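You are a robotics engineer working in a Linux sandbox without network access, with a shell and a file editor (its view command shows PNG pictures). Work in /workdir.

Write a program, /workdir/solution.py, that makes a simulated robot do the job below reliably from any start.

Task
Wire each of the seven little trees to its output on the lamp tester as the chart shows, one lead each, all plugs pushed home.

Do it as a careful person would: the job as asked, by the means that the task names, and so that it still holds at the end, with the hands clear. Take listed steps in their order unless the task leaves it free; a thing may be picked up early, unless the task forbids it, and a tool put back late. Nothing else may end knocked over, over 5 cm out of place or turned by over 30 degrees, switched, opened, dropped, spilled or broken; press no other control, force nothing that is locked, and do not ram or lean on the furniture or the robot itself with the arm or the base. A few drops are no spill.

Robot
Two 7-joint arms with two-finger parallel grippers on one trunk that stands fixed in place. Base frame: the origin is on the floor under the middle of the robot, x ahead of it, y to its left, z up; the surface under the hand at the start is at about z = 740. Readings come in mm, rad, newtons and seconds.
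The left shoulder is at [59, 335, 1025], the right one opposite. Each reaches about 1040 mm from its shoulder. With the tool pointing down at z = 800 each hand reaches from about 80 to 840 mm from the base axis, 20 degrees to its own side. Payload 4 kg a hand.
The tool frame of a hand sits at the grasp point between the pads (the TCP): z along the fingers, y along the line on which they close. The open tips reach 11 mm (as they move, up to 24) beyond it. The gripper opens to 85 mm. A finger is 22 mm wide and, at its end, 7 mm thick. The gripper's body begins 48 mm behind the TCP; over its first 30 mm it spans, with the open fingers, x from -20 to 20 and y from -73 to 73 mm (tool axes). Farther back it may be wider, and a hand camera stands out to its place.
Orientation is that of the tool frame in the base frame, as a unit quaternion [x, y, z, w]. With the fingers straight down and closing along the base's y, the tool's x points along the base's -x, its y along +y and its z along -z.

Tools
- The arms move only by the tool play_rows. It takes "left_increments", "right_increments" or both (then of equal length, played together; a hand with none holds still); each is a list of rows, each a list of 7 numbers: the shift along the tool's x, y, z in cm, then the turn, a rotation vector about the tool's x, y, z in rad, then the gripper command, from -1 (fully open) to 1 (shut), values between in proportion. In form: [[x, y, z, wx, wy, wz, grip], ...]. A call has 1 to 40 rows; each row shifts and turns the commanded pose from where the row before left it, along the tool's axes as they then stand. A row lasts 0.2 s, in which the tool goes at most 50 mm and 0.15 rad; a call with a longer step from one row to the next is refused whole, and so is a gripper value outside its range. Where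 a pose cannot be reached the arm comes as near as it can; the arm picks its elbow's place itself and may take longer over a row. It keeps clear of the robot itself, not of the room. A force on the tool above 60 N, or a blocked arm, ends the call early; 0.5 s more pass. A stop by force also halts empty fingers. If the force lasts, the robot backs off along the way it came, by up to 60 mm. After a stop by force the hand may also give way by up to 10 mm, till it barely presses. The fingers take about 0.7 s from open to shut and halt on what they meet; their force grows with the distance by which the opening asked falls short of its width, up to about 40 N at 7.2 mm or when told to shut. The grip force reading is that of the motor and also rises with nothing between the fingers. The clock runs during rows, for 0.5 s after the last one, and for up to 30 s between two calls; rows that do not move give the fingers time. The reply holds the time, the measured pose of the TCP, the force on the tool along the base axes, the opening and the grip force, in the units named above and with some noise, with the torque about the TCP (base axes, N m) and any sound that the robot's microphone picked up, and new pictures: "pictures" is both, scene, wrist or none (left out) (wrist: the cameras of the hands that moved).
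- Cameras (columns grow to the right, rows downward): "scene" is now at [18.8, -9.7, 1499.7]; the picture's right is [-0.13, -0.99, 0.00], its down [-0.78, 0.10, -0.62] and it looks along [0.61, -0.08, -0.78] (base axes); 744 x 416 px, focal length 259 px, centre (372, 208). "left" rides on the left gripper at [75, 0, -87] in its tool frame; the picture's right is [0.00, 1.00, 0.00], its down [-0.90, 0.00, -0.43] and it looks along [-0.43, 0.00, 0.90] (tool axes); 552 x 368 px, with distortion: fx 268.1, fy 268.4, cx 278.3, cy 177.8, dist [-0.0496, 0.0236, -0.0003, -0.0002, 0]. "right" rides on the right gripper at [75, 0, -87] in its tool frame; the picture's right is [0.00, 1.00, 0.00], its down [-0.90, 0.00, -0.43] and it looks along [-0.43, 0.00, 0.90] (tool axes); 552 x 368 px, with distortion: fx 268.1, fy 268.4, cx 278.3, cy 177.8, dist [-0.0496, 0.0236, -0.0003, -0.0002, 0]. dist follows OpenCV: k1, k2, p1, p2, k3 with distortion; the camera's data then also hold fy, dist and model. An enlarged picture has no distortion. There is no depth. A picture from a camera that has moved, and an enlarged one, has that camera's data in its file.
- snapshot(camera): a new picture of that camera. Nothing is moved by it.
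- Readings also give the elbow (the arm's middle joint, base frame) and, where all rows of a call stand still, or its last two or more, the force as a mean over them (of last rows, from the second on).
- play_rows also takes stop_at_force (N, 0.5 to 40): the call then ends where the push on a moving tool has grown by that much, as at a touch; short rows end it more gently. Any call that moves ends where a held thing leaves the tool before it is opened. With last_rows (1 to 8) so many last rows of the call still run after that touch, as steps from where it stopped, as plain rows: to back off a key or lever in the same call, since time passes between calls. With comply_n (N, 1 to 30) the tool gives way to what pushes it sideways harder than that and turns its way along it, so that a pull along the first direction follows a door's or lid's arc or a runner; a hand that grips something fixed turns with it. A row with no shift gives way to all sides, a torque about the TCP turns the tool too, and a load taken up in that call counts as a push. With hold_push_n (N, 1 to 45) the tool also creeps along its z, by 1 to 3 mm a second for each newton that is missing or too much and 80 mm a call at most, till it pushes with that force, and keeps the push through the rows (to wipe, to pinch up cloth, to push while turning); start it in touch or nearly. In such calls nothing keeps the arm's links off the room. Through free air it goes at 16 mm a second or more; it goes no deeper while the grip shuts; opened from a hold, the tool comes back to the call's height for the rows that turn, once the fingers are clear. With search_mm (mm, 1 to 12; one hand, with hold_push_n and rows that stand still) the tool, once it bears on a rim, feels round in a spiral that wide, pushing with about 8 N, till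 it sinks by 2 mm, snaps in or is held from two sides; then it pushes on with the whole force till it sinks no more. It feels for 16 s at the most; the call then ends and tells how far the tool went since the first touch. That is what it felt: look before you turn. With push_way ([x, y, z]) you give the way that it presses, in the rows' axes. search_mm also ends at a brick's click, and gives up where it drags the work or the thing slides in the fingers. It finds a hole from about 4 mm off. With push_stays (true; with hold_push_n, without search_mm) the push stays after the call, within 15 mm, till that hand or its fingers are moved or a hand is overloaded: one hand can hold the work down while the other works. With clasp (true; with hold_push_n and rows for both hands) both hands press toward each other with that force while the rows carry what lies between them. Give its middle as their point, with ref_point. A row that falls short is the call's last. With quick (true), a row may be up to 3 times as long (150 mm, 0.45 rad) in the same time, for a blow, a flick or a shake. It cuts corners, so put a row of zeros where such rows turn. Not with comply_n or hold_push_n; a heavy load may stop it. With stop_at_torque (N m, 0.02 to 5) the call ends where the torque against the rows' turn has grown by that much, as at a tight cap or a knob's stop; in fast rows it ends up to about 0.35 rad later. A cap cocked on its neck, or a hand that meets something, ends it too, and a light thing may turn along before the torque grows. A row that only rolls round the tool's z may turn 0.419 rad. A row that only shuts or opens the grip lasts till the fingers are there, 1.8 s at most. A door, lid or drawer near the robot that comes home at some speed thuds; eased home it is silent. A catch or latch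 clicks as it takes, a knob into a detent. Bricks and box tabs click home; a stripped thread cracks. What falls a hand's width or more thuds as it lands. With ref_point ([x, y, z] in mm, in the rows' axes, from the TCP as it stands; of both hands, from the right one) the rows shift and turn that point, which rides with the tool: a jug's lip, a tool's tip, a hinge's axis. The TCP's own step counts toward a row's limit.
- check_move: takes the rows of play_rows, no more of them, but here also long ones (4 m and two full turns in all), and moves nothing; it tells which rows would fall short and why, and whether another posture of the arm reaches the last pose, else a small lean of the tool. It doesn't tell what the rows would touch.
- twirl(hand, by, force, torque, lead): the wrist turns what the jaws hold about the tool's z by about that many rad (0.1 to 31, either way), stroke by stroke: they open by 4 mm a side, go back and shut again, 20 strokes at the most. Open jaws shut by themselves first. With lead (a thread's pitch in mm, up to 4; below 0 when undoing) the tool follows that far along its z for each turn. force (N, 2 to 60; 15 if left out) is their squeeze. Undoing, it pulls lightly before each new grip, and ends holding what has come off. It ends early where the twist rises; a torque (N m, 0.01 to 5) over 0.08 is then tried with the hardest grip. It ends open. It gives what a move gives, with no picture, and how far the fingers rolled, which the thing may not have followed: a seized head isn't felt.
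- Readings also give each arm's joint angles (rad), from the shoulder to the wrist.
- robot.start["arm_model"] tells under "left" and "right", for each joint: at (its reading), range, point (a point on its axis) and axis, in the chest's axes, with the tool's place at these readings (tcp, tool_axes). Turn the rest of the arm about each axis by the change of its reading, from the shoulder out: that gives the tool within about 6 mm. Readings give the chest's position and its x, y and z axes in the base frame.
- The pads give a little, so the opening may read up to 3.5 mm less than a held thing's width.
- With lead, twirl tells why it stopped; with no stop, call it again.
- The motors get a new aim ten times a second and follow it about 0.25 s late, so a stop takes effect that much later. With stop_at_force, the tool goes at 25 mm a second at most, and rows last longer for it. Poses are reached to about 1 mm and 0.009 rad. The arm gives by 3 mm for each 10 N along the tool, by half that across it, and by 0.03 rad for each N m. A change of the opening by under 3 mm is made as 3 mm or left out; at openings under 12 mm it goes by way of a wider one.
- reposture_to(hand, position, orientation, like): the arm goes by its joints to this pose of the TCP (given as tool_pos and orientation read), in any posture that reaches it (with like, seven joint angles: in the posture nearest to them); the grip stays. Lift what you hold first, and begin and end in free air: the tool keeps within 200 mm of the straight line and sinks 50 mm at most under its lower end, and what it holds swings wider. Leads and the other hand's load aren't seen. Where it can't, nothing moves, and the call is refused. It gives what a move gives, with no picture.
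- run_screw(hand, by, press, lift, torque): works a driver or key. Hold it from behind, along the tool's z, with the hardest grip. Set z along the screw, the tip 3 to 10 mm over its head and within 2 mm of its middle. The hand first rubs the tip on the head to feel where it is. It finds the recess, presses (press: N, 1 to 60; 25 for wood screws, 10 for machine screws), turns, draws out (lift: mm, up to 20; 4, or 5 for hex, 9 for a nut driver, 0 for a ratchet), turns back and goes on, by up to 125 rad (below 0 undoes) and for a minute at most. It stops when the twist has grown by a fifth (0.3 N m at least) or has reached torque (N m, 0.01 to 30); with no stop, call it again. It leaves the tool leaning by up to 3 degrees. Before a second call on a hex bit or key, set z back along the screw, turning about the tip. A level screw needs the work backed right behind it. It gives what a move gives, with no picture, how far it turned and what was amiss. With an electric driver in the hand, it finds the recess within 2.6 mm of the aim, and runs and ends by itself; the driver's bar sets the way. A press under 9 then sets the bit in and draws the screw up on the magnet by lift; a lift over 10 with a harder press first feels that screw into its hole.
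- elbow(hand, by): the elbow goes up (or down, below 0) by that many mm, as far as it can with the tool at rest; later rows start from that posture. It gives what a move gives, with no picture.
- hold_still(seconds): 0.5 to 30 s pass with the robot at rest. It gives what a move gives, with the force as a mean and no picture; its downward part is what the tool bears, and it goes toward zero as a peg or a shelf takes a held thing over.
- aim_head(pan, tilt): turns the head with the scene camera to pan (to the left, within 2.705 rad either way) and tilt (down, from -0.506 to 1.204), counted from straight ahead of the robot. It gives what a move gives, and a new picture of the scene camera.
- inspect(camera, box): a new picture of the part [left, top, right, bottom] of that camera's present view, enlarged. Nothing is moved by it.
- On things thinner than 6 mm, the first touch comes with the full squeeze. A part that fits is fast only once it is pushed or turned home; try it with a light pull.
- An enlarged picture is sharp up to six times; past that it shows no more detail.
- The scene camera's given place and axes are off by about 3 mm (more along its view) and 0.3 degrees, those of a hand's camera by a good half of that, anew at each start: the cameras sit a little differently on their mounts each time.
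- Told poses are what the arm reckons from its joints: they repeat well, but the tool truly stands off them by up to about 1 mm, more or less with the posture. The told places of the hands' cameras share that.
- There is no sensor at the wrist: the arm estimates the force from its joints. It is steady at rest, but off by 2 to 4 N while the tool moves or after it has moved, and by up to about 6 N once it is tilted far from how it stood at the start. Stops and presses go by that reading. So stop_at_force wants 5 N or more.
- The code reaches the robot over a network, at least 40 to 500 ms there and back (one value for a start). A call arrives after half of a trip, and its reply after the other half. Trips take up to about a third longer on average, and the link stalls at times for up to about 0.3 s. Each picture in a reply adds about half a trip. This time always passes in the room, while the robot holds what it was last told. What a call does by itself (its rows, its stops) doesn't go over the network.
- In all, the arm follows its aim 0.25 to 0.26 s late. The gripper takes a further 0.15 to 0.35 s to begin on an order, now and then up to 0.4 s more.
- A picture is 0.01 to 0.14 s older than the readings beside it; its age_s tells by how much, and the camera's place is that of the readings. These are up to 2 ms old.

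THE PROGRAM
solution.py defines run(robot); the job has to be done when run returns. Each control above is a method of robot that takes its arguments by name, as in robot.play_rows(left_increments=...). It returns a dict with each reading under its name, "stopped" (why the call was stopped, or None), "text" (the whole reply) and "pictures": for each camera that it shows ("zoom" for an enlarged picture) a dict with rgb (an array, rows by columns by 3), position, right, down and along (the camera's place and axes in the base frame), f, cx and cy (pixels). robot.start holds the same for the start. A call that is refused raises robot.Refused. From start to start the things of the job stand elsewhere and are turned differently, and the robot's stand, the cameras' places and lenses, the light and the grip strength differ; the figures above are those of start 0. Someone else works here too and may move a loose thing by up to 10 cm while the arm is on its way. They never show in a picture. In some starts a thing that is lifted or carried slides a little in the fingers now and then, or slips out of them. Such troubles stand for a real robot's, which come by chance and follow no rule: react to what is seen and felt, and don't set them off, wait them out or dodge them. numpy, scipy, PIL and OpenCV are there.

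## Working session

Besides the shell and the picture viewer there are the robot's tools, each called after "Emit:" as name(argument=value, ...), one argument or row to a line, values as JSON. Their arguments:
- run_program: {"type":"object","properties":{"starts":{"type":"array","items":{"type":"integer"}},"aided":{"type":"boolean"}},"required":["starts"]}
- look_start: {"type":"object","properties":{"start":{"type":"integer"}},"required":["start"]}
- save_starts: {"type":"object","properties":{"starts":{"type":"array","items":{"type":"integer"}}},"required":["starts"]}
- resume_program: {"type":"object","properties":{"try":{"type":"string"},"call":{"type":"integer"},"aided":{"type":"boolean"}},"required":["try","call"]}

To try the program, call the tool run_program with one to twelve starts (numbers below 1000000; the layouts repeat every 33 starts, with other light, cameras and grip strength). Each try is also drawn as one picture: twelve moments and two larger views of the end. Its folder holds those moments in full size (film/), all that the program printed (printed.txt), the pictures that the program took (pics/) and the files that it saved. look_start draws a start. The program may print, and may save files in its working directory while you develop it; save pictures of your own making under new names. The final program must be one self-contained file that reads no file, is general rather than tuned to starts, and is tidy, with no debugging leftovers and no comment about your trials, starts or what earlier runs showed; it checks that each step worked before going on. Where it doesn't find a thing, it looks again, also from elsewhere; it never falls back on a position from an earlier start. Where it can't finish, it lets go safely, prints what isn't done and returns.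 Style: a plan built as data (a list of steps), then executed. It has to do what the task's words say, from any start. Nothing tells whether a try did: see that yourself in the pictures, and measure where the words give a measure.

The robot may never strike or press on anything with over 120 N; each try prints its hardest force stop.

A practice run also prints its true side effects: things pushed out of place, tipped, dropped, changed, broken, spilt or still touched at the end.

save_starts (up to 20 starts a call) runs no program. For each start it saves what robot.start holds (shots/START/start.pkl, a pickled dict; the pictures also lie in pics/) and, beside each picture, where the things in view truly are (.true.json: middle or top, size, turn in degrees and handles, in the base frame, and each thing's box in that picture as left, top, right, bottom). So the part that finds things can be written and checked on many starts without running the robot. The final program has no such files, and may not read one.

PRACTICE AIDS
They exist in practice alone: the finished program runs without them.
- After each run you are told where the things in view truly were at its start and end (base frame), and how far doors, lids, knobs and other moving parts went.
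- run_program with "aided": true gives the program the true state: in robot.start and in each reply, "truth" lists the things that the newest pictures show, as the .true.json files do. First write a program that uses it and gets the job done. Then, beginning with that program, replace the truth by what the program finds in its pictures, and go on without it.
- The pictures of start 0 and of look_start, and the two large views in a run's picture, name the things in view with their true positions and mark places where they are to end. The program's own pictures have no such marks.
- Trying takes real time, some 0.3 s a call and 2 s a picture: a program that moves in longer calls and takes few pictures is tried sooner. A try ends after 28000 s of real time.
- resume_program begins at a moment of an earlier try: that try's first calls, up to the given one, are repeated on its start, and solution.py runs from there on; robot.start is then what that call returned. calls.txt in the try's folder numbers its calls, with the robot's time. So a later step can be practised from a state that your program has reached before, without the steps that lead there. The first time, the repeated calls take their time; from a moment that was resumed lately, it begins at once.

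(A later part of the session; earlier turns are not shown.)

```bash
cd /workdir; ls; wc -l src/*; cat build.sh; cat src/a_head.py src/b_boxes.py
```

```text
build.sh
pics
runs
shots
solution.py
src
start0
tmp
  162 src/a_head.py
  239 src/b_boxes.py
  219 src/c_leads.py
  220 src/d_hands.py
  339 src/e_choices.py
  407 src/f_job.py
   91 src/z_debug.py
 1677 total
#!/bin/bash
# build.sh [steps] [snaps] [run/svNNN]  -> development build
cd /workdir; cat src/[a-z]_*.py > solution.py; echo "STEPS, SNAPS = ${1:-99}, ${2:-0}" >> solution.py
[ -n "$3" ] && python - "$3" >> solution.py <<'X'
import sys,pickle,zlib,base64,numpy as np
d=pickle.load(open('runs/'+sys.argv[1]+'.pkl','rb')); del d['cams']; d['head']={k:v for k,v in d['head'].items() if k!='rgb'}
for b in d['boxes']: b['looks']=b['looks'].round().astype(np.uint8)
print('RESUME = "%s"'%base64.b64encode(zlib.compress(pickle.dumps(d))).decode())
X
python -m pyflakes solution.py 2>/dev/null; python -c "import ast;ast.parse(open('solution.py').read())"
"""Wire each little tree to its output on the lamp tester, as the chart shows.

The head camera finds the boxes, reads the chart and follows every cord from plug to
plug. The hands move one plug at a time, aim by their own cameras and push until the
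plug snaps home. Lengths are in mm, angles in rad. A yaw is the way in which a pin points.
"""
from dataclasses import dataclass, field, replace
from functools import cached_property, lru_cache
from itertools import combinations, cycle

import cv2
import numpy as np
from scipy import ndimage
from scipy.optimize import linear_sum_assignment
from scipy.spatial import cKDTree
from scipy.spatial.transform import Rotation

# The things of the job. Places along a plug count from the middle of its body.
TABLE = 740.0
PLUG_RADIUS, CORD_RADIUS = 7.0, 2.0
PLUG_Z = TABLE + PLUG_RADIUS
CORD_Z = TABLE + CORD_RADIUS
SOCKET_Z = TABLE + 30.0
RING_RADIUS = 8.0
BODY_END, PIN_END, CONE_END = 13.0, 27.0, -23.0
CORD_LENGTH, CORD_STRIDE, LONE_CORD = 441.0, 7.0, 260.0
TROUGH_TOP, TREE_TOP = TABLE + 55.0, TABLE + 165.0
LEADS_DEPTH = 320.0
LEADS_HALF_WIDTH = 600.0

# The hands. Heights are those of the grasp point between the pads.
FINGER_TIPS, FINGER_WIDTH, FINGER_THICKNESS = 24.0, 22.0, 7.0
GRASP_Z = TABLE + FINGER_TIPS + 1.0
CARRY_Z = TABLE + 78.0
HOVER_Z = TABLE + 110.0
HOIST_Z, TRAIL_Z = TABLE + 530.0, TABLE + 410.0
TRAIL_LENGTH, TRAIL_SLIDE, TRAIL_ROLL, LAID_LENGTH = 230.0, 75.0, 25.0, 355.0
UPPER_ARM, FOREARM, WRIST_TO_TOOL = 421.0, 314.0, 310.0
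HOME_POSTURE = [-0.9, 0.25, -0.6, 1.8, 0.2, 1.1, 1.8]
PUSH_RESERVE = 32.0
GRIP_AT, BEHIND_PLUG = -10.0, -42.0
WIDE, OPEN, PINCH, FORK, SHUT = 85.0, 21.0, 13.0, 9.0, 0.0

HEAD_ANGLES = [(0, 0.85), (0.15, 0.75), (-0.15, 0.95), (0.4, 0.85), (-0.4, 0.85)]
TRIES, ROUNDS = 4, 3

UP = np.array([0.0, 0.0, 1.0])


class Mishap(Exception):
    """A step did not go as it should; it may be tried again after a new look."""


# ---------------------------------------------------------------- geometry and pictures

def ahead(yaw):
    return np.array([np.cos(yaw), np.sin(yaw), 0.0])


def leftward(yaw):
    return ahead(yaw + np.pi / 2)


def wrap(angle):
    return (angle + np.pi) % (2 * np.pi) - np.pi


def at_height(point, z):
    return np.array([point[0], point[1], z], float)


def local(points, origin, yaw):
    """Level coordinates (ahead, leftward) of points in a frame that stands at origin."""
    frame = np.array([ahead(yaw)[:2], leftward(yaw)[:2]])
    return (np.asarray(points)[..., :2] - origin[:2]) @ frame.T


def project(cam, points):
    """Pixels (column, row) of base-frame points."""
    axes = np.array([cam["right"], cam["down"], cam["along"]], np.float32)
    q = (np.asarray(points, np.float32) - np.asarray(cam["position"], np.float32)) @ axes.T
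    depth = np.maximum(q[..., 2], 1.0)
    x, y = q[..., 0] / depth, q[..., 1] / depth
    if "dist" in cam:
        k1, k2, p1, p2, k3 = (float(k) for k in cam["dist"])
        r2 = np.minimum(x * x + y * y, 4.0)
        gain = 1 + r2 * (k1 + r2 * (k2 + r2 * k3))
        x, y = (x * gain + 2 * p1 * x * y + p2 * (r2 + 2 * x * x),
                y * gain + 2 * p2 * x * y + p1 * (r2 + 2 * y * y))
    return np.stack([cam["cx"] + cam["f"] * x, cam["cy"] + cam.get("fy", cam["f"]) * y], -1)


def slide_to_height(points, eye, z):
    """Where the lines of sight from eye through points meet the height z."""
    rays = np.asarray(points, float) - eye
    return eye + rays * ((z - eye[2]) / rays[..., 2:])


class View:
    """A plane as some pictures show it: pixel (row, col) is origin + row*down + col*right."""

    def __init__(self, cams, origin, down, right, shape):
        self.origin, self.down, self.right = origin, down, right
        self.step = np.linalg.norm(right)
        self.eye = np.asarray(cams[0]["position"], float)
        points = self.place(*np.indices(shape, np.float32))
        self.rgb = np.zeros((*shape, 3), np.float32)
        best = np.zeros(shape, np.float32)
        for cam in cams:
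            u, v = np.moveaxis(project(cam, points).astype(np.float32), -1, 0).copy()
            height, width = cam["rgb"].shape[:2]
            margin = np.minimum(np.minimum(u, width - 1 - u), np.minimum(v, height - 1 - v))
            part = cv2.remap(np.asarray(cam["rgb"], np.float32), u, v, cv2.INTER_LINEAR)
            np.copyto(self.rgb, part, where=(margin > best)[..., None])
            best = np.maximum(best, margin)
        self.seen = best > 0

    @classmethod
    def level(cls, cams, origin, yaw, along, across, step=1.0):
        """The level plane through origin, over two ranges of the frame that stands there."""
        corner = origin + along[1] * ahead(yaw) + across[1] * leftward(yaw)
        shape = [int((high - low) / step) + 1 for low, high in (along, across)]
        return cls(cams, corner, -step * ahead(yaw), -step * leftward(yaw), shape)

    @classmethod
    def upright(cls, cams, origin, yaw, half_height, half_width, step):
        """The upright plane through origin that faces a pin with this yaw."""
        corner = origin + half_height * UP + half_width * leftward(yaw)
        shape = [int(2 * half / step) + 1 for half in (half_height, half_width)]
        return cls(cams, corner, -step * UP, -step * leftward(yaw), shape)

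    def place(self, rows, cols):
        return self.origin + np.multiply.outer(rows, self.down) + np.multiply.outer(cols, self.right)

    def pixel(self, points):
        """(rows, cols) of points in the plane; a level plane also takes them without z."""
        n = np.shape(points)[-1]
        offset = points - self.origin[:n]
        return np.array([offset @ axis[:n] / (axis @ axis) for axis in (self.down, self.right)])

    def sample(self, image, points, order=1, outside=0.0):
        return ndimage.map_coordinates(image, self.pixel(points), order=order, cval=outside)


def blur(image, sigma):
    return cv2.GaussianBlur(image, (0, 0), sigma)


def peaks(image, spacing, floor):
    """(rows, cols) of the local maxima above floor."""
    return np.nonzero((image >= cv2.dilate(image, np.ones((spacing, spacing)))) & (image > floor))


def grid(*ranges):
    """All combinations of the values in the ranges, one a row."""
    return np.stack(np.meshgrid(*ranges, indexing="ij"), -1).reshape(-1, len(ranges))


def span(low, high, step):
    return np.arange(low, high + step / 2, step)


# ---------------------------------------------------------------- boxes and their sockets

@dataclass(eq=False)
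class Box:
    """The tester or a trough. Its place is the middle of its row of sockets."""
    name: str
    count: int
    pitch: float
    width: float
    top: float
    has_trees: bool
    depth: float = 100.0
    place: np.ndarray = None
    yaw: float = 0.0
    looks: np.ndarray = None
    steady: bool = False  # it stands against the rail
    filled: set = field(default_factory=set)
    snapped: set = field(default_factory=set)

    def offsets(self):
        return self.pitch * ((self.count - 1) / 2 - np.arange(self.count))

    def socket(self, index):
        return self.place + self.offsets()[index] * leftward(self.yaw)

    def corners(self):
        return np.array([at_height(self.place + a * ahead(self.yaw) + b * leftward(self.yaw), z)
                         for a, b, z in grid([0, self.depth], [-self.width / 2, self.width / 2],
                                             [TABLE, self.top])])

    def holds(self, points, margin):
        """Which points lie in the box or among its trees, or within margin of them."""
        inward, across = np.moveaxis(local(points, self.place, self.yaw), -1, 0)
        top = np.where(self.has_trees & (inward > 35 - margin), TREE_TOP, self.top)
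        return ((inward > -margin) & (inward < self.depth + margin)
                & (abs(across) < self.width / 2 + margin) & (points[..., 2] < top + margin))


@dataclass(frozen=True)
class Socket:
    box: Box
    index: int

    @property
    def place(self):
        return self.box.socket(self.index)

    @property
    def filled(self):
        return self.index in self.box.filled

    @property
    def snapped(self):
        return self.index in self.box.snapped

    def __str__(self):
        return f"socket {self.index + 1} of the {self.box.name}"


def new_boxes():
    return [Box("tester", 7, 38.0, 276.0, TABLE + 70, False),
            Box("long trough", 4, 62.0, 258.0, TROUGH_TOP, True),
            Box("short trough", 3, 62.0, 196.0, TROUGH_TOP, True)]


def ring_map(view):
    """How much each point of an upright view looks like the middle of a socket's ring."""
    step = view.step
    image = blur(np.log(view.rgb + 12), 0.5 / step)
    gx, gy = (cv2.Sobel(image, cv2.CV_32F, *d) / (8 * step) for d in ((1, 0), (0, 1)))
    total = np.zeros(image.shape[:2], np.float32)
    turns = np.linspace(0, np.pi, 8, endpoint=False)
    for turn in turns:
        c, s = float(np.cos(turn)), float(np.sin(turn))
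        radial = np.linalg.norm(c * gx + s * gy, axis=2)
        tangent = np.linalg.norm(c * gy - s * gx, axis=2)
        edge = blur((radial - tangent) / (radial + tangent + 0.06), 0.6 / step)
        for radius, weight in ((RING_RADIUS, 0.7), (2.3, 0.3)):
            for side in (-radius / step, radius / step):
                shift = np.float32([[1, 0, -side * c], [0, 1, -side * s]])
                total += weight * cv2.warpAffine(edge, shift, total.shape[::-1])
    return total / (2 * len(turns))


def ring_scores(view, rings, points):
    """The ring map at points of the sockets' height, seen through the upright view."""
    normal = np.cross(view.down, view.right)
    rays = points - view.eye
    through = view.eye + rays * ((view.origin - view.eye) @ normal / (rays @ normal))[..., None]
    return view.sample(rings, through)


def top_view(cams, box, place, yaw, margin):
    """The front strip of a box's top, as it would look at this place."""
    half = box.width / 2 + 6 + margin
    return View.level(cams, at_height(place, box.top), yaw, (-8 - margin, 42 + margin), (-half, half))


def find_boxes(cams, middle):
    """The three boxes near middle, known by their rows of empty rings; None if one is missing."""
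    view = View.upright(cams, at_height(middle, SOCKET_Z), 0.0, 170, LEADS_HALF_WIDTH, 0.7)
    rings = ring_map(view)
    spots = slide_to_height(view.place(*peaks(rings, 15, 0.22)), view.eye, SOCKET_Z)
    boxes = new_boxes()
    for box in boxes:
        if not len(spots):
            return None
        yaws = span(-0.55, 0.55, 0.005)
        lefts = np.array([leftward(yaw) for yaw in yaws])
        middles = spots[:, None, None] - box.offsets()[:, None, None] * lefts
        sockets = middles[..., None, :] + box.offsets()[:, None] * lefts[:, None]
        scores = ring_scores(view, rings, sockets)
        fit = scores.mean(-1) + 0.3 * scores.min(-1)
        best = np.unravel_index(fit.argmax(), fit.shape)
        if fit[best] < 0.3:
            return None
        near = sockets[best][:, None] + grid(span(-2.5, 2.5, 0.25), span(-2.5, 2.5, 0.25), [0])
        found = near[np.arange(box.count), ring_scores(view, rings, near).argmax(1)]
        left = box.offsets() @ found
        box.place, box.yaw = found.mean(0), np.arctan2(-left[0], left[1])
        box.looks = top_view(cams, box, box.place, box.yaw, 0).rgb
        spots = spots[abs(local(spots, box.place, box.yaw)[:, 1]) > box.width / 2]
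    return boxes


def follow_box(cams, box):
    """Find a box again by the look of its top. Returns False if it is not to be seen."""
    def best_match(place, yaws, margin):
        matches = []
        for yaw in yaws:
            view = top_view(cams, box, place, yaw, margin)
            _, score, _, (col, row) = cv2.minMaxLoc(
                cv2.matchTemplate(view.rgb, box.looks, cv2.TM_CCOEFF_NORMED))
            matches.append((score, place + (row - margin) * view.down + (col - margin) * view.right, yaw))
        return max(matches, key=lambda match: match[0])

    score, place, yaw = best_match(box.place, box.yaw + span(-0.01, 0.01, 0.005), 4)
    if score < 0.93:
        score, place, yaw = best_match(box.place, box.yaw + span(-0.48, 0.48, 0.04), 125)
        score, place, yaw = best_match(place, yaw + span(-0.03, 0.03, 0.005), 6)
    if score < 0.6:
        return False
    box.steady &= np.linalg.norm(place - box.place) < 6 and abs(yaw - box.yaw) < 0.03
    box.place, box.yaw = place, yaw
    return True


def looks_empty(cams, socket):
    """Whether the whole ring of a socket is to be seen."""
    view = View.upright(cams, socket.place, socket.box.yaw, 20, 20, 0.7)
    score = ring_map(view)[23:35, 23:35].max()
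    RINGS.append(round(float(score), 2))
    return score > 0.37

RINGS = []

def ring_colour(cams, socket):
    """The colour of a tree's ring, against the white of its trough."""
    view = View.upright(cams, socket.place, socket.box.yaw, 14, 14, 0.5)
    radius = np.hypot(*(np.indices(view.seen.shape) - 28)) / 2
    return (np.median(view.rgb[(radius > 3.5) & (radius < 6.5)], 0)
            / np.median(view.rgb[(radius > 11) & (radius < 14)], 0))


# ---------------------------------------------------------------- the chart

GLYPHS = {
    1: "..### ##### ..### ..### ..### ..### ..###",
    2: ".###. ##.## ##.## ..##. .##.. ##... #####",
    3: ".###. ##.## ...## ..##. ...## ##.## .###.",
    4: "..##. .###. .###. ##.#. ##.#. ##### ...#.",
    5: "##### ##... ####. ##.## ...## ##.## .###.",
    6: ".###. ##.## ##... ##### ##.## ##.## .###.",
    7: "##### ...## ...## ..##. .##.. .##.. .##..",
}


def blobs_on_paper(rgb, mask):
    """The blobs of a mask that have white paper all round: (middle, points, colour against it)."""
    count, labels, stats, middles = cv2.connectedComponentsWithStats(mask.astype(np.uint8))
    bright = np.percentile(rgb.min(2), 95)
    found = []
    for k in range(1, count):
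        if stats[k, cv2.CC_STAT_AREA] < 100:
            continue
        blob = (labels == k).astype(np.uint8)
        rim = cv2.dilate(blob, np.ones((11, 11))) > cv2.dilate(blob, np.ones((5, 5)))
        paper = np.percentile(rgb[rim], 40, axis=0)
        if paper.min() > 0.65 * bright and paper.min() > 0.75 * paper.max():
            found.append((middles[k], np.argwhere(blob)[:, ::-1], np.median(rgb[blob > 0], 0) / paper))
    return found


def even_row(blobs, count):
    """The heaviest row of so many evenly spaced blobs, from left to right; None if there is none."""
    middles = np.array([blob[0] for blob in blobs]).reshape(-1, 2)
    rows = []
    for first, last in combinations(middles[np.argsort(middles[:, 0])], 2):
        misses = np.linalg.norm(np.linspace(first, last, count)[:, None] - middles, axis=2)
        if misses.min(1).max() < 0.25 * (last[0] - first[0]) / (count - 1):
            rows.append([blobs[k] for k in misses.argmin(1)])
    return max(rows, key=lambda row: min(len(blob[1]) for blob in row), default=None)


def read_chart(cam):
    """The chart's columns as (colour of the tree, number of its output); None if unclear."""
    rgb = blur(np.asarray(cam["rgb"], np.float32) + 1, 0.6)
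    value = rgb.max(2)
    dark = value < 0.55 * cv2.morphologyEx(value, cv2.MORPH_CLOSE, np.ones((25, 25)))
    digits = even_row([blob for blob in blobs_on_paper(rgb, dark) if np.ptp(blob[2]) < 0.12], len(GLYPHS))
    if digits is None:
        return None
    middles = np.array([blob[0] for blob in digits])
    row = (middles[-1] - middles[0]) / (len(digits) - 1)
    pitch = np.linalg.norm(row)

    tinted = cv2.morphologyEx((rgb.min(2) < 0.72 * value).astype(np.uint8), cv2.MORPH_OPEN,
                              np.ones((int(pitch / 4),) * 2))
    discs = {}
    for middle, points, colour in blobs_on_paper(rgb, tinted):
        k = int(np.argmin(abs((middles - middle) @ row)))
        if 0.2 < len(points) / pitch ** 2 < 0.7 and 1.5 < (middles[k] - middle)[1] / pitch < 4:
            discs[k] = middle, colour
    if len(discs) < len(digits) - 1:
        return None
    rises = np.polyfit(list(discs), [middles[k] - discs[k][0] for k in discs], 1)

    glyphs = np.array([[c == "#" for c in text if c != " "] for text in GLYPHS.values()], float)
    likeness = []
    for k, (_, points, _) in enumerate(digits):
        upright = np.linalg.solve(np.array([row, rises[0] * k + rises[1]]).T, points.T)
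        shape = np.histogram2d(upright[1], upright[0], bins=(7, 5))[0].ravel()
        likeness.append([np.corrcoef(shape, glyph)[0, 1] for glyph in glyphs])
    columns, numbers = linear_sum_assignment(-np.array(likeness))
    if np.array(likeness)[columns, numbers].min() < 0.45:
        return None
    return [(discs[k][1] if k in discs else np.ones(3), list(GLYPHS)[n]) for k, n in zip(columns, numbers)]
```

```bash
cd /workdir; cat src/c_leads.py
```

```text
# ---------------------------------------------------------------- plugs and cords

@dataclass(eq=False)
class Plug:
    """An end of a lead, loose on the table or in a socket."""
    place: np.ndarray
    yaw: float
    socket: Socket = None
    doubtful: bool = False
    partner: "Plug" = None
    cord: np.ndarray = None
    sureness: float = 0.0

    @property
    def begun(self):
        """Whether an end of this plug's lead is in a socket."""
        return bool(self.socket or self.partner and self.partner.socket)

    def point(self, along, across=0.0):
        return (self.place + np.multiply.outer(along, ahead(self.yaw))
                + np.multiply.outer(across, leftward(self.yaw)))

    def lies_as(self, other, distance):
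        return np.linalg.norm(self.place - other.place) < distance and abs(wrap(self.yaw - other.yaw)) < 0.6


class TableView(View):
    """The table from above, with maps of where it is hidden by cords and by plugs."""

    def mapped(self, boxes):
        behind = np.zeros(self.seen.shape, np.uint8)
        for box in boxes:
            outline = self.pixel(slide_to_height(box.corners(), self.eye, self.origin[2]))[::-1].T
            cv2.fillConvexPoly(behind, cv2.convexHull(np.int32(outline.round())), 1)
        red, green, blue = np.moveaxis(blur(self.rgb + 1, 0.6 / self.step), -1, 0)
        tint = green - (red + blue) / 2
        clear = self.seen & (behind == 0)
        lit = clear & (green >= np.percentile(green[clear], 50))
        bare_tint, bare_green = (self.background(image) for image in (tint, green))
        bare_tint = np.maximum(bare_tint, 1)
        self.light = green / bare_green
        on_table = blur(np.float32(clear & (bare_tint > 0.2 * np.median(tint[lit]))), 1 / self.step)
        self.on_table = on_table > 0.5
        self.cords = np.clip(1 - tint / bare_tint, 0, 1) * self.on_table
        self.grey = np.clip(1 - tint / green / np.median((tint / green)[lit]), 0, 1) * self.seen
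        return self

    def background(self, image):
        size = int(27 / self.step) | 1
        filled = cv2.morphologyEx(blur(image, 1.5 / self.step), cv2.MORPH_CLOSE, np.ones((size, size)))
        return blur(filled, 2 / self.step)

    def outline(self, image, places, yaws, along, across):
        """The mean of a map over points of a plug's outline, for plugs at many places and yaws."""
        axis = np.stack([np.cos(yaws), np.sin(yaws), 0 * yaws], -1)
        side = np.cross(axis, places - self.eye)
        side /= np.linalg.norm(side, axis=-1, keepdims=True)
        a, b = grid(along, across).T[..., None]
        points = places[:, None] + a * axis[:, None] + b * side[:, None]
        return self.sample(image, slide_to_height(points, self.eye, self.origin[2])).mean(-1)

    def body_fit(self, places, yaws):
        inside = self.outline(self.grey, places, yaws, span(-11, 11, 4.4), [-4.5, -1.5, 1.5, 4.5])
        beside = self.outline(self.grey, places, yaws, span(-11, 11, 4.4), [-7.5, 7.5])
        beyond = self.outline(self.grey, places, yaws, [-18, -15, 15, 18], [-5.5, 5.5])
        ends = self.outline(self.grey, places, yaws, [-22, -19, -16, 16, 19, 22], [0])
        return inside - 0.4 * beside - 0.4 * beyond + 0.3 * ends

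    def pin_fit(self, places, yaws):
        """How much the end ahead looks like a pin: bright, thin and without a cord."""
        return (self.outline(self.light, places, yaws, span(17, 23, 2), [-1, 0, 1])
                - self.outline(self.grey, places, yaws, span(15, 19, 2), [-2, 2])
                - self.outline(self.cords, places, yaws, span(31, 43, 3), [-2, 0, 2]))

    def plugs(self):
        """The plugs in the view. One whose pin is not plain is doubtful, and may be listed both ways round."""
        solid = blur(self.grey * self.cords * (self.light < 0.8), 4.5 / self.step)
        found = []
        for place in self.place(*peaks(solid, int(9 / self.step) | 1, 0.33)):
            yaw = 0.0
            for shift, turn in ((4.0, np.pi / 2), (1.5, 0.2), (0.6, 0.06)):
                tries = grid(*[np.linspace(-shift, shift, 5)] * 2, [0], np.linspace(-turn, turn, 13 if turn > 1 else 7))
                fits = self.body_fit(place + tries[:, :3], yaw + tries[:, 3])
                place, yaw = place + tries[fits.argmax(), :3], yaw + tries[fits.argmax(), 3]
            found.append((fits.max(), place, yaw))
        found.sort(key=lambda item: -item[0])
        plugs = []
        for fit, place, yaw in found:
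            apart = [abs(local(place, other.place, other.yaw)) / [20, 11] for other in plugs]
            if fit > np.clip(0.72 * found[0][0], 0.5, 0.68) and all(gap.max() > 1 for gap in apart):
                ways = wrap(np.array([yaw, yaw + np.pi]))
                pins = self.pin_fit(np.array([place, place]), ways)
                plugs += [Plug(place, way, doubtful=pin < -0.35 or np.ptp(pins) < 0.5)
                          for way, pin in zip(ways, pins) if pin > pins.max() - 0.5]
        return plugs


def seated_plug(socket):
    return Plug(socket.place - BODY_END * ahead(socket.box.yaw), socket.box.yaw, socket)


def follow_cords(view, plugs):
    """For each two plugs, the cost and course of the likeliest cord between them.

    The course from a plug to None is the first part of its cord, wherever that may end.
    """
    stride, turns = CORD_STRIDE, np.array([0, -0.06, 0.06, -0.14, 0.14, -0.27, 0.27, -0.45, 0.45, -0.7, 0.7])
    astray = np.where(view.on_table, 3 * (1 - blur(view.cords, 0.8 / view.step) / 0.85).clip(0, 1) ** 2, 1.2)
    tails = np.array([slide_to_height(plug.point(CONE_END), view.eye, view.origin[2]) for plug in plugs])
    tails = tails[:, 0] + 1j * tails[:, 1]
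    yaws = np.array([plug.yaw for plug in plugs])
    seated = np.array([plug.socket is not None for plug in plugs], int)

    source, side = grid(np.arange(len(plugs)), np.arange(-4, 5)).T
    place = tails[source] + 1j * side * np.exp(1j * yaws[source])
    heading, cost = yaws[source] + np.pi, 0.05 * side ** 2
    history = [(place, source)]
    best = np.full((len(plugs), len(plugs)), np.inf)
    ends = {}
    for n in range(1, int((CORD_LENGTH + 90) / stride)):
        before = np.repeat(np.arange(len(place)), len(turns))
        turn = np.tile(turns, len(place))
        source, heading = source[before], heading[before] + turn
        move = stride * np.exp(1j * heading)
        place = place[before] + move
        cost = cost[before] + 9 * turn ** 2
        for point in (place, place - move / 2):
            cost += view.sample(astray, np.stack([point.real, point.imag], -1), outside=1.2) / 2
        least = np.full(len(plugs), np.inf)
        np.minimum.at(least, source, cost)
        keep = np.flatnonzero(cost < least[source] + 9)
        keep = keep[np.argsort(cost[keep])]
        cell = np.int64([source[keep], place[keep].real / 3, place[keep].imag / 2.5, heading[keep] / 0.2]).T
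        keep = keep[np.unique(cell @ [1 << 48, 1 << 32, 1 << 16, 1], return_index=True)[1]]
        keep = keep[np.argsort(cost[keep] - least[source[keep]])[:250 * len(plugs)]]
        source, place, heading, cost = source[keep], place[keep], heading[keep], cost[keep]
        history.append((place, before[keep]))

        for k in np.flatnonzero((cost == least[source]) & (n * stride < LONE_CORD)):
            on_cord = view.sample(astray, np.array([[place[k].real, place[k].imag]]), outside=1.2) < 0.5
            if on_cord and n - ends.get((source[k], None), [0])[0] <= 6:
                ends[source[k], None] = n, k, 0
        gap = (tails - place[:, None]) * np.exp(-1j * yaws)
        for k, target in np.argwhere((abs(gap.real) <= stride) & (abs(gap.imag) < 7)):
            raised = seated[source[k]] + seated[target]
            excess = n * stride + gap[k, target].real - (CORD_LENGTH + 15 * raised)
            total = (cost[k] + 0.1 * gap[k, target].imag ** 2 + 9 * wrap(heading[k] - yaws[target]) ** 2
                     + 0.5 * (excess / (6 + 5 * raised)) ** 2)
            if total < best[source[k], target]:
                best[source[k], target], ends[source[k], target] = total, (n, k, excess)

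    courses = {}
    for pair, (n, k, excess) in ends.items():
        course = []
        for place, before in history[n::-1]:
            course.append([place[k].real, place[k].imag])
            k = before[k]
        courses[pair] = slide_to_height(np.insert(course[::-1], 2, view.origin[2], 1), view.eye, CORD_Z)
        EXCESS[pair] = excess
    return best, courses

EXCESS = {}

def cheapest_pairing(costs, alone):
    """The cheapest way to pair the ends, given what each costs if left alone: (cost, pairs)."""
    @lru_cache(maxsize=None)
    def solve(rest):
        if not rest:
            return 0.0, ()
        options = [(solve(rest[1:])[0] + alone[rest[0]], solve(rest[1:])[1])]
        for k, other in enumerate(rest[1:], 1):
            if costs[rest[0], other] < alone[rest[0]] + alone[other]:
                cost, pairs = solve(rest[1:k] + rest[k + 1:])
                options.append((cost + costs[rest[0], other], pairs + ((rest[0], other),)))
        return min(options)

    return solve(tuple(range(len(costs))))


def pair_plugs(view, plugs, wired, earlier):
    """Give each plug its partner, its cord and how sure that is.

    Wired are the sockets that belong together; pairs among the earlier plugs count where they still lie.
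    Returns the plugs without those lone ones that are doubtful or have no cord.
    """
    if not plugs:
        return []
    alone = [6.0 if plug.doubtful else 26.0 for plug in plugs]
    one_way, courses = follow_cords(view, plugs)
    costs = np.minimum(one_way, one_way.T)
    np.fill_diagonal(costs, np.inf)
    former = [next((old for old in earlier if old.sureness > 10 and plug.lies_as(old, 18)), None) for plug in plugs]
    for i, j in combinations(range(len(plugs)), 2):
        if former[i] and former[j] and former[i].partner is former[j]:
            costs[i, j] = costs[j, i] = min(costs[i, j], 40) - 12
    index = {plug.socket: k for k, plug in enumerate(plugs) if plug.socket}
    for i, j in combinations(index.values(), 2):
        costs[i, j] = costs[j, i] = np.inf
    for i, j in ((index[a], index[b]) for a, b in wired if a in index and b in index):
        costs[[i, j]] = costs[:, [i, j]] = np.inf
        costs[i, j] = costs[j, i] = 0
    for k, plug in enumerate(plugs):
        plug.cord = courses.get((k, None), plug.point([CONE_END]))
    total, pairs = cheapest_pairing(costs, alone)
    for i, j in pairs:
        without = costs.copy()
        without[i, j] = without[j, i] = np.inf
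        sureness = cheapest_pairing(without, alone)[0] - total
        if one_way[j, i] < one_way[i, j]:
            i, j = j, i
        course = courses.get((i, j))
        for plug, partner, order in ((plugs[i], plugs[j], 1), (plugs[j], plugs[i], -1)):
            plug.partner, plug.sureness = partner, sureness
            if one_way[i, j] < 60:
                plug.cord = course[::order]
            plug.cost, plug.excess = one_way[i, j], EXCESS.get((i, j))
    return [plug for plug in plugs if plug.socket or plug.partner or len(plug.cord) > 6 and not plug.doubtful]
```

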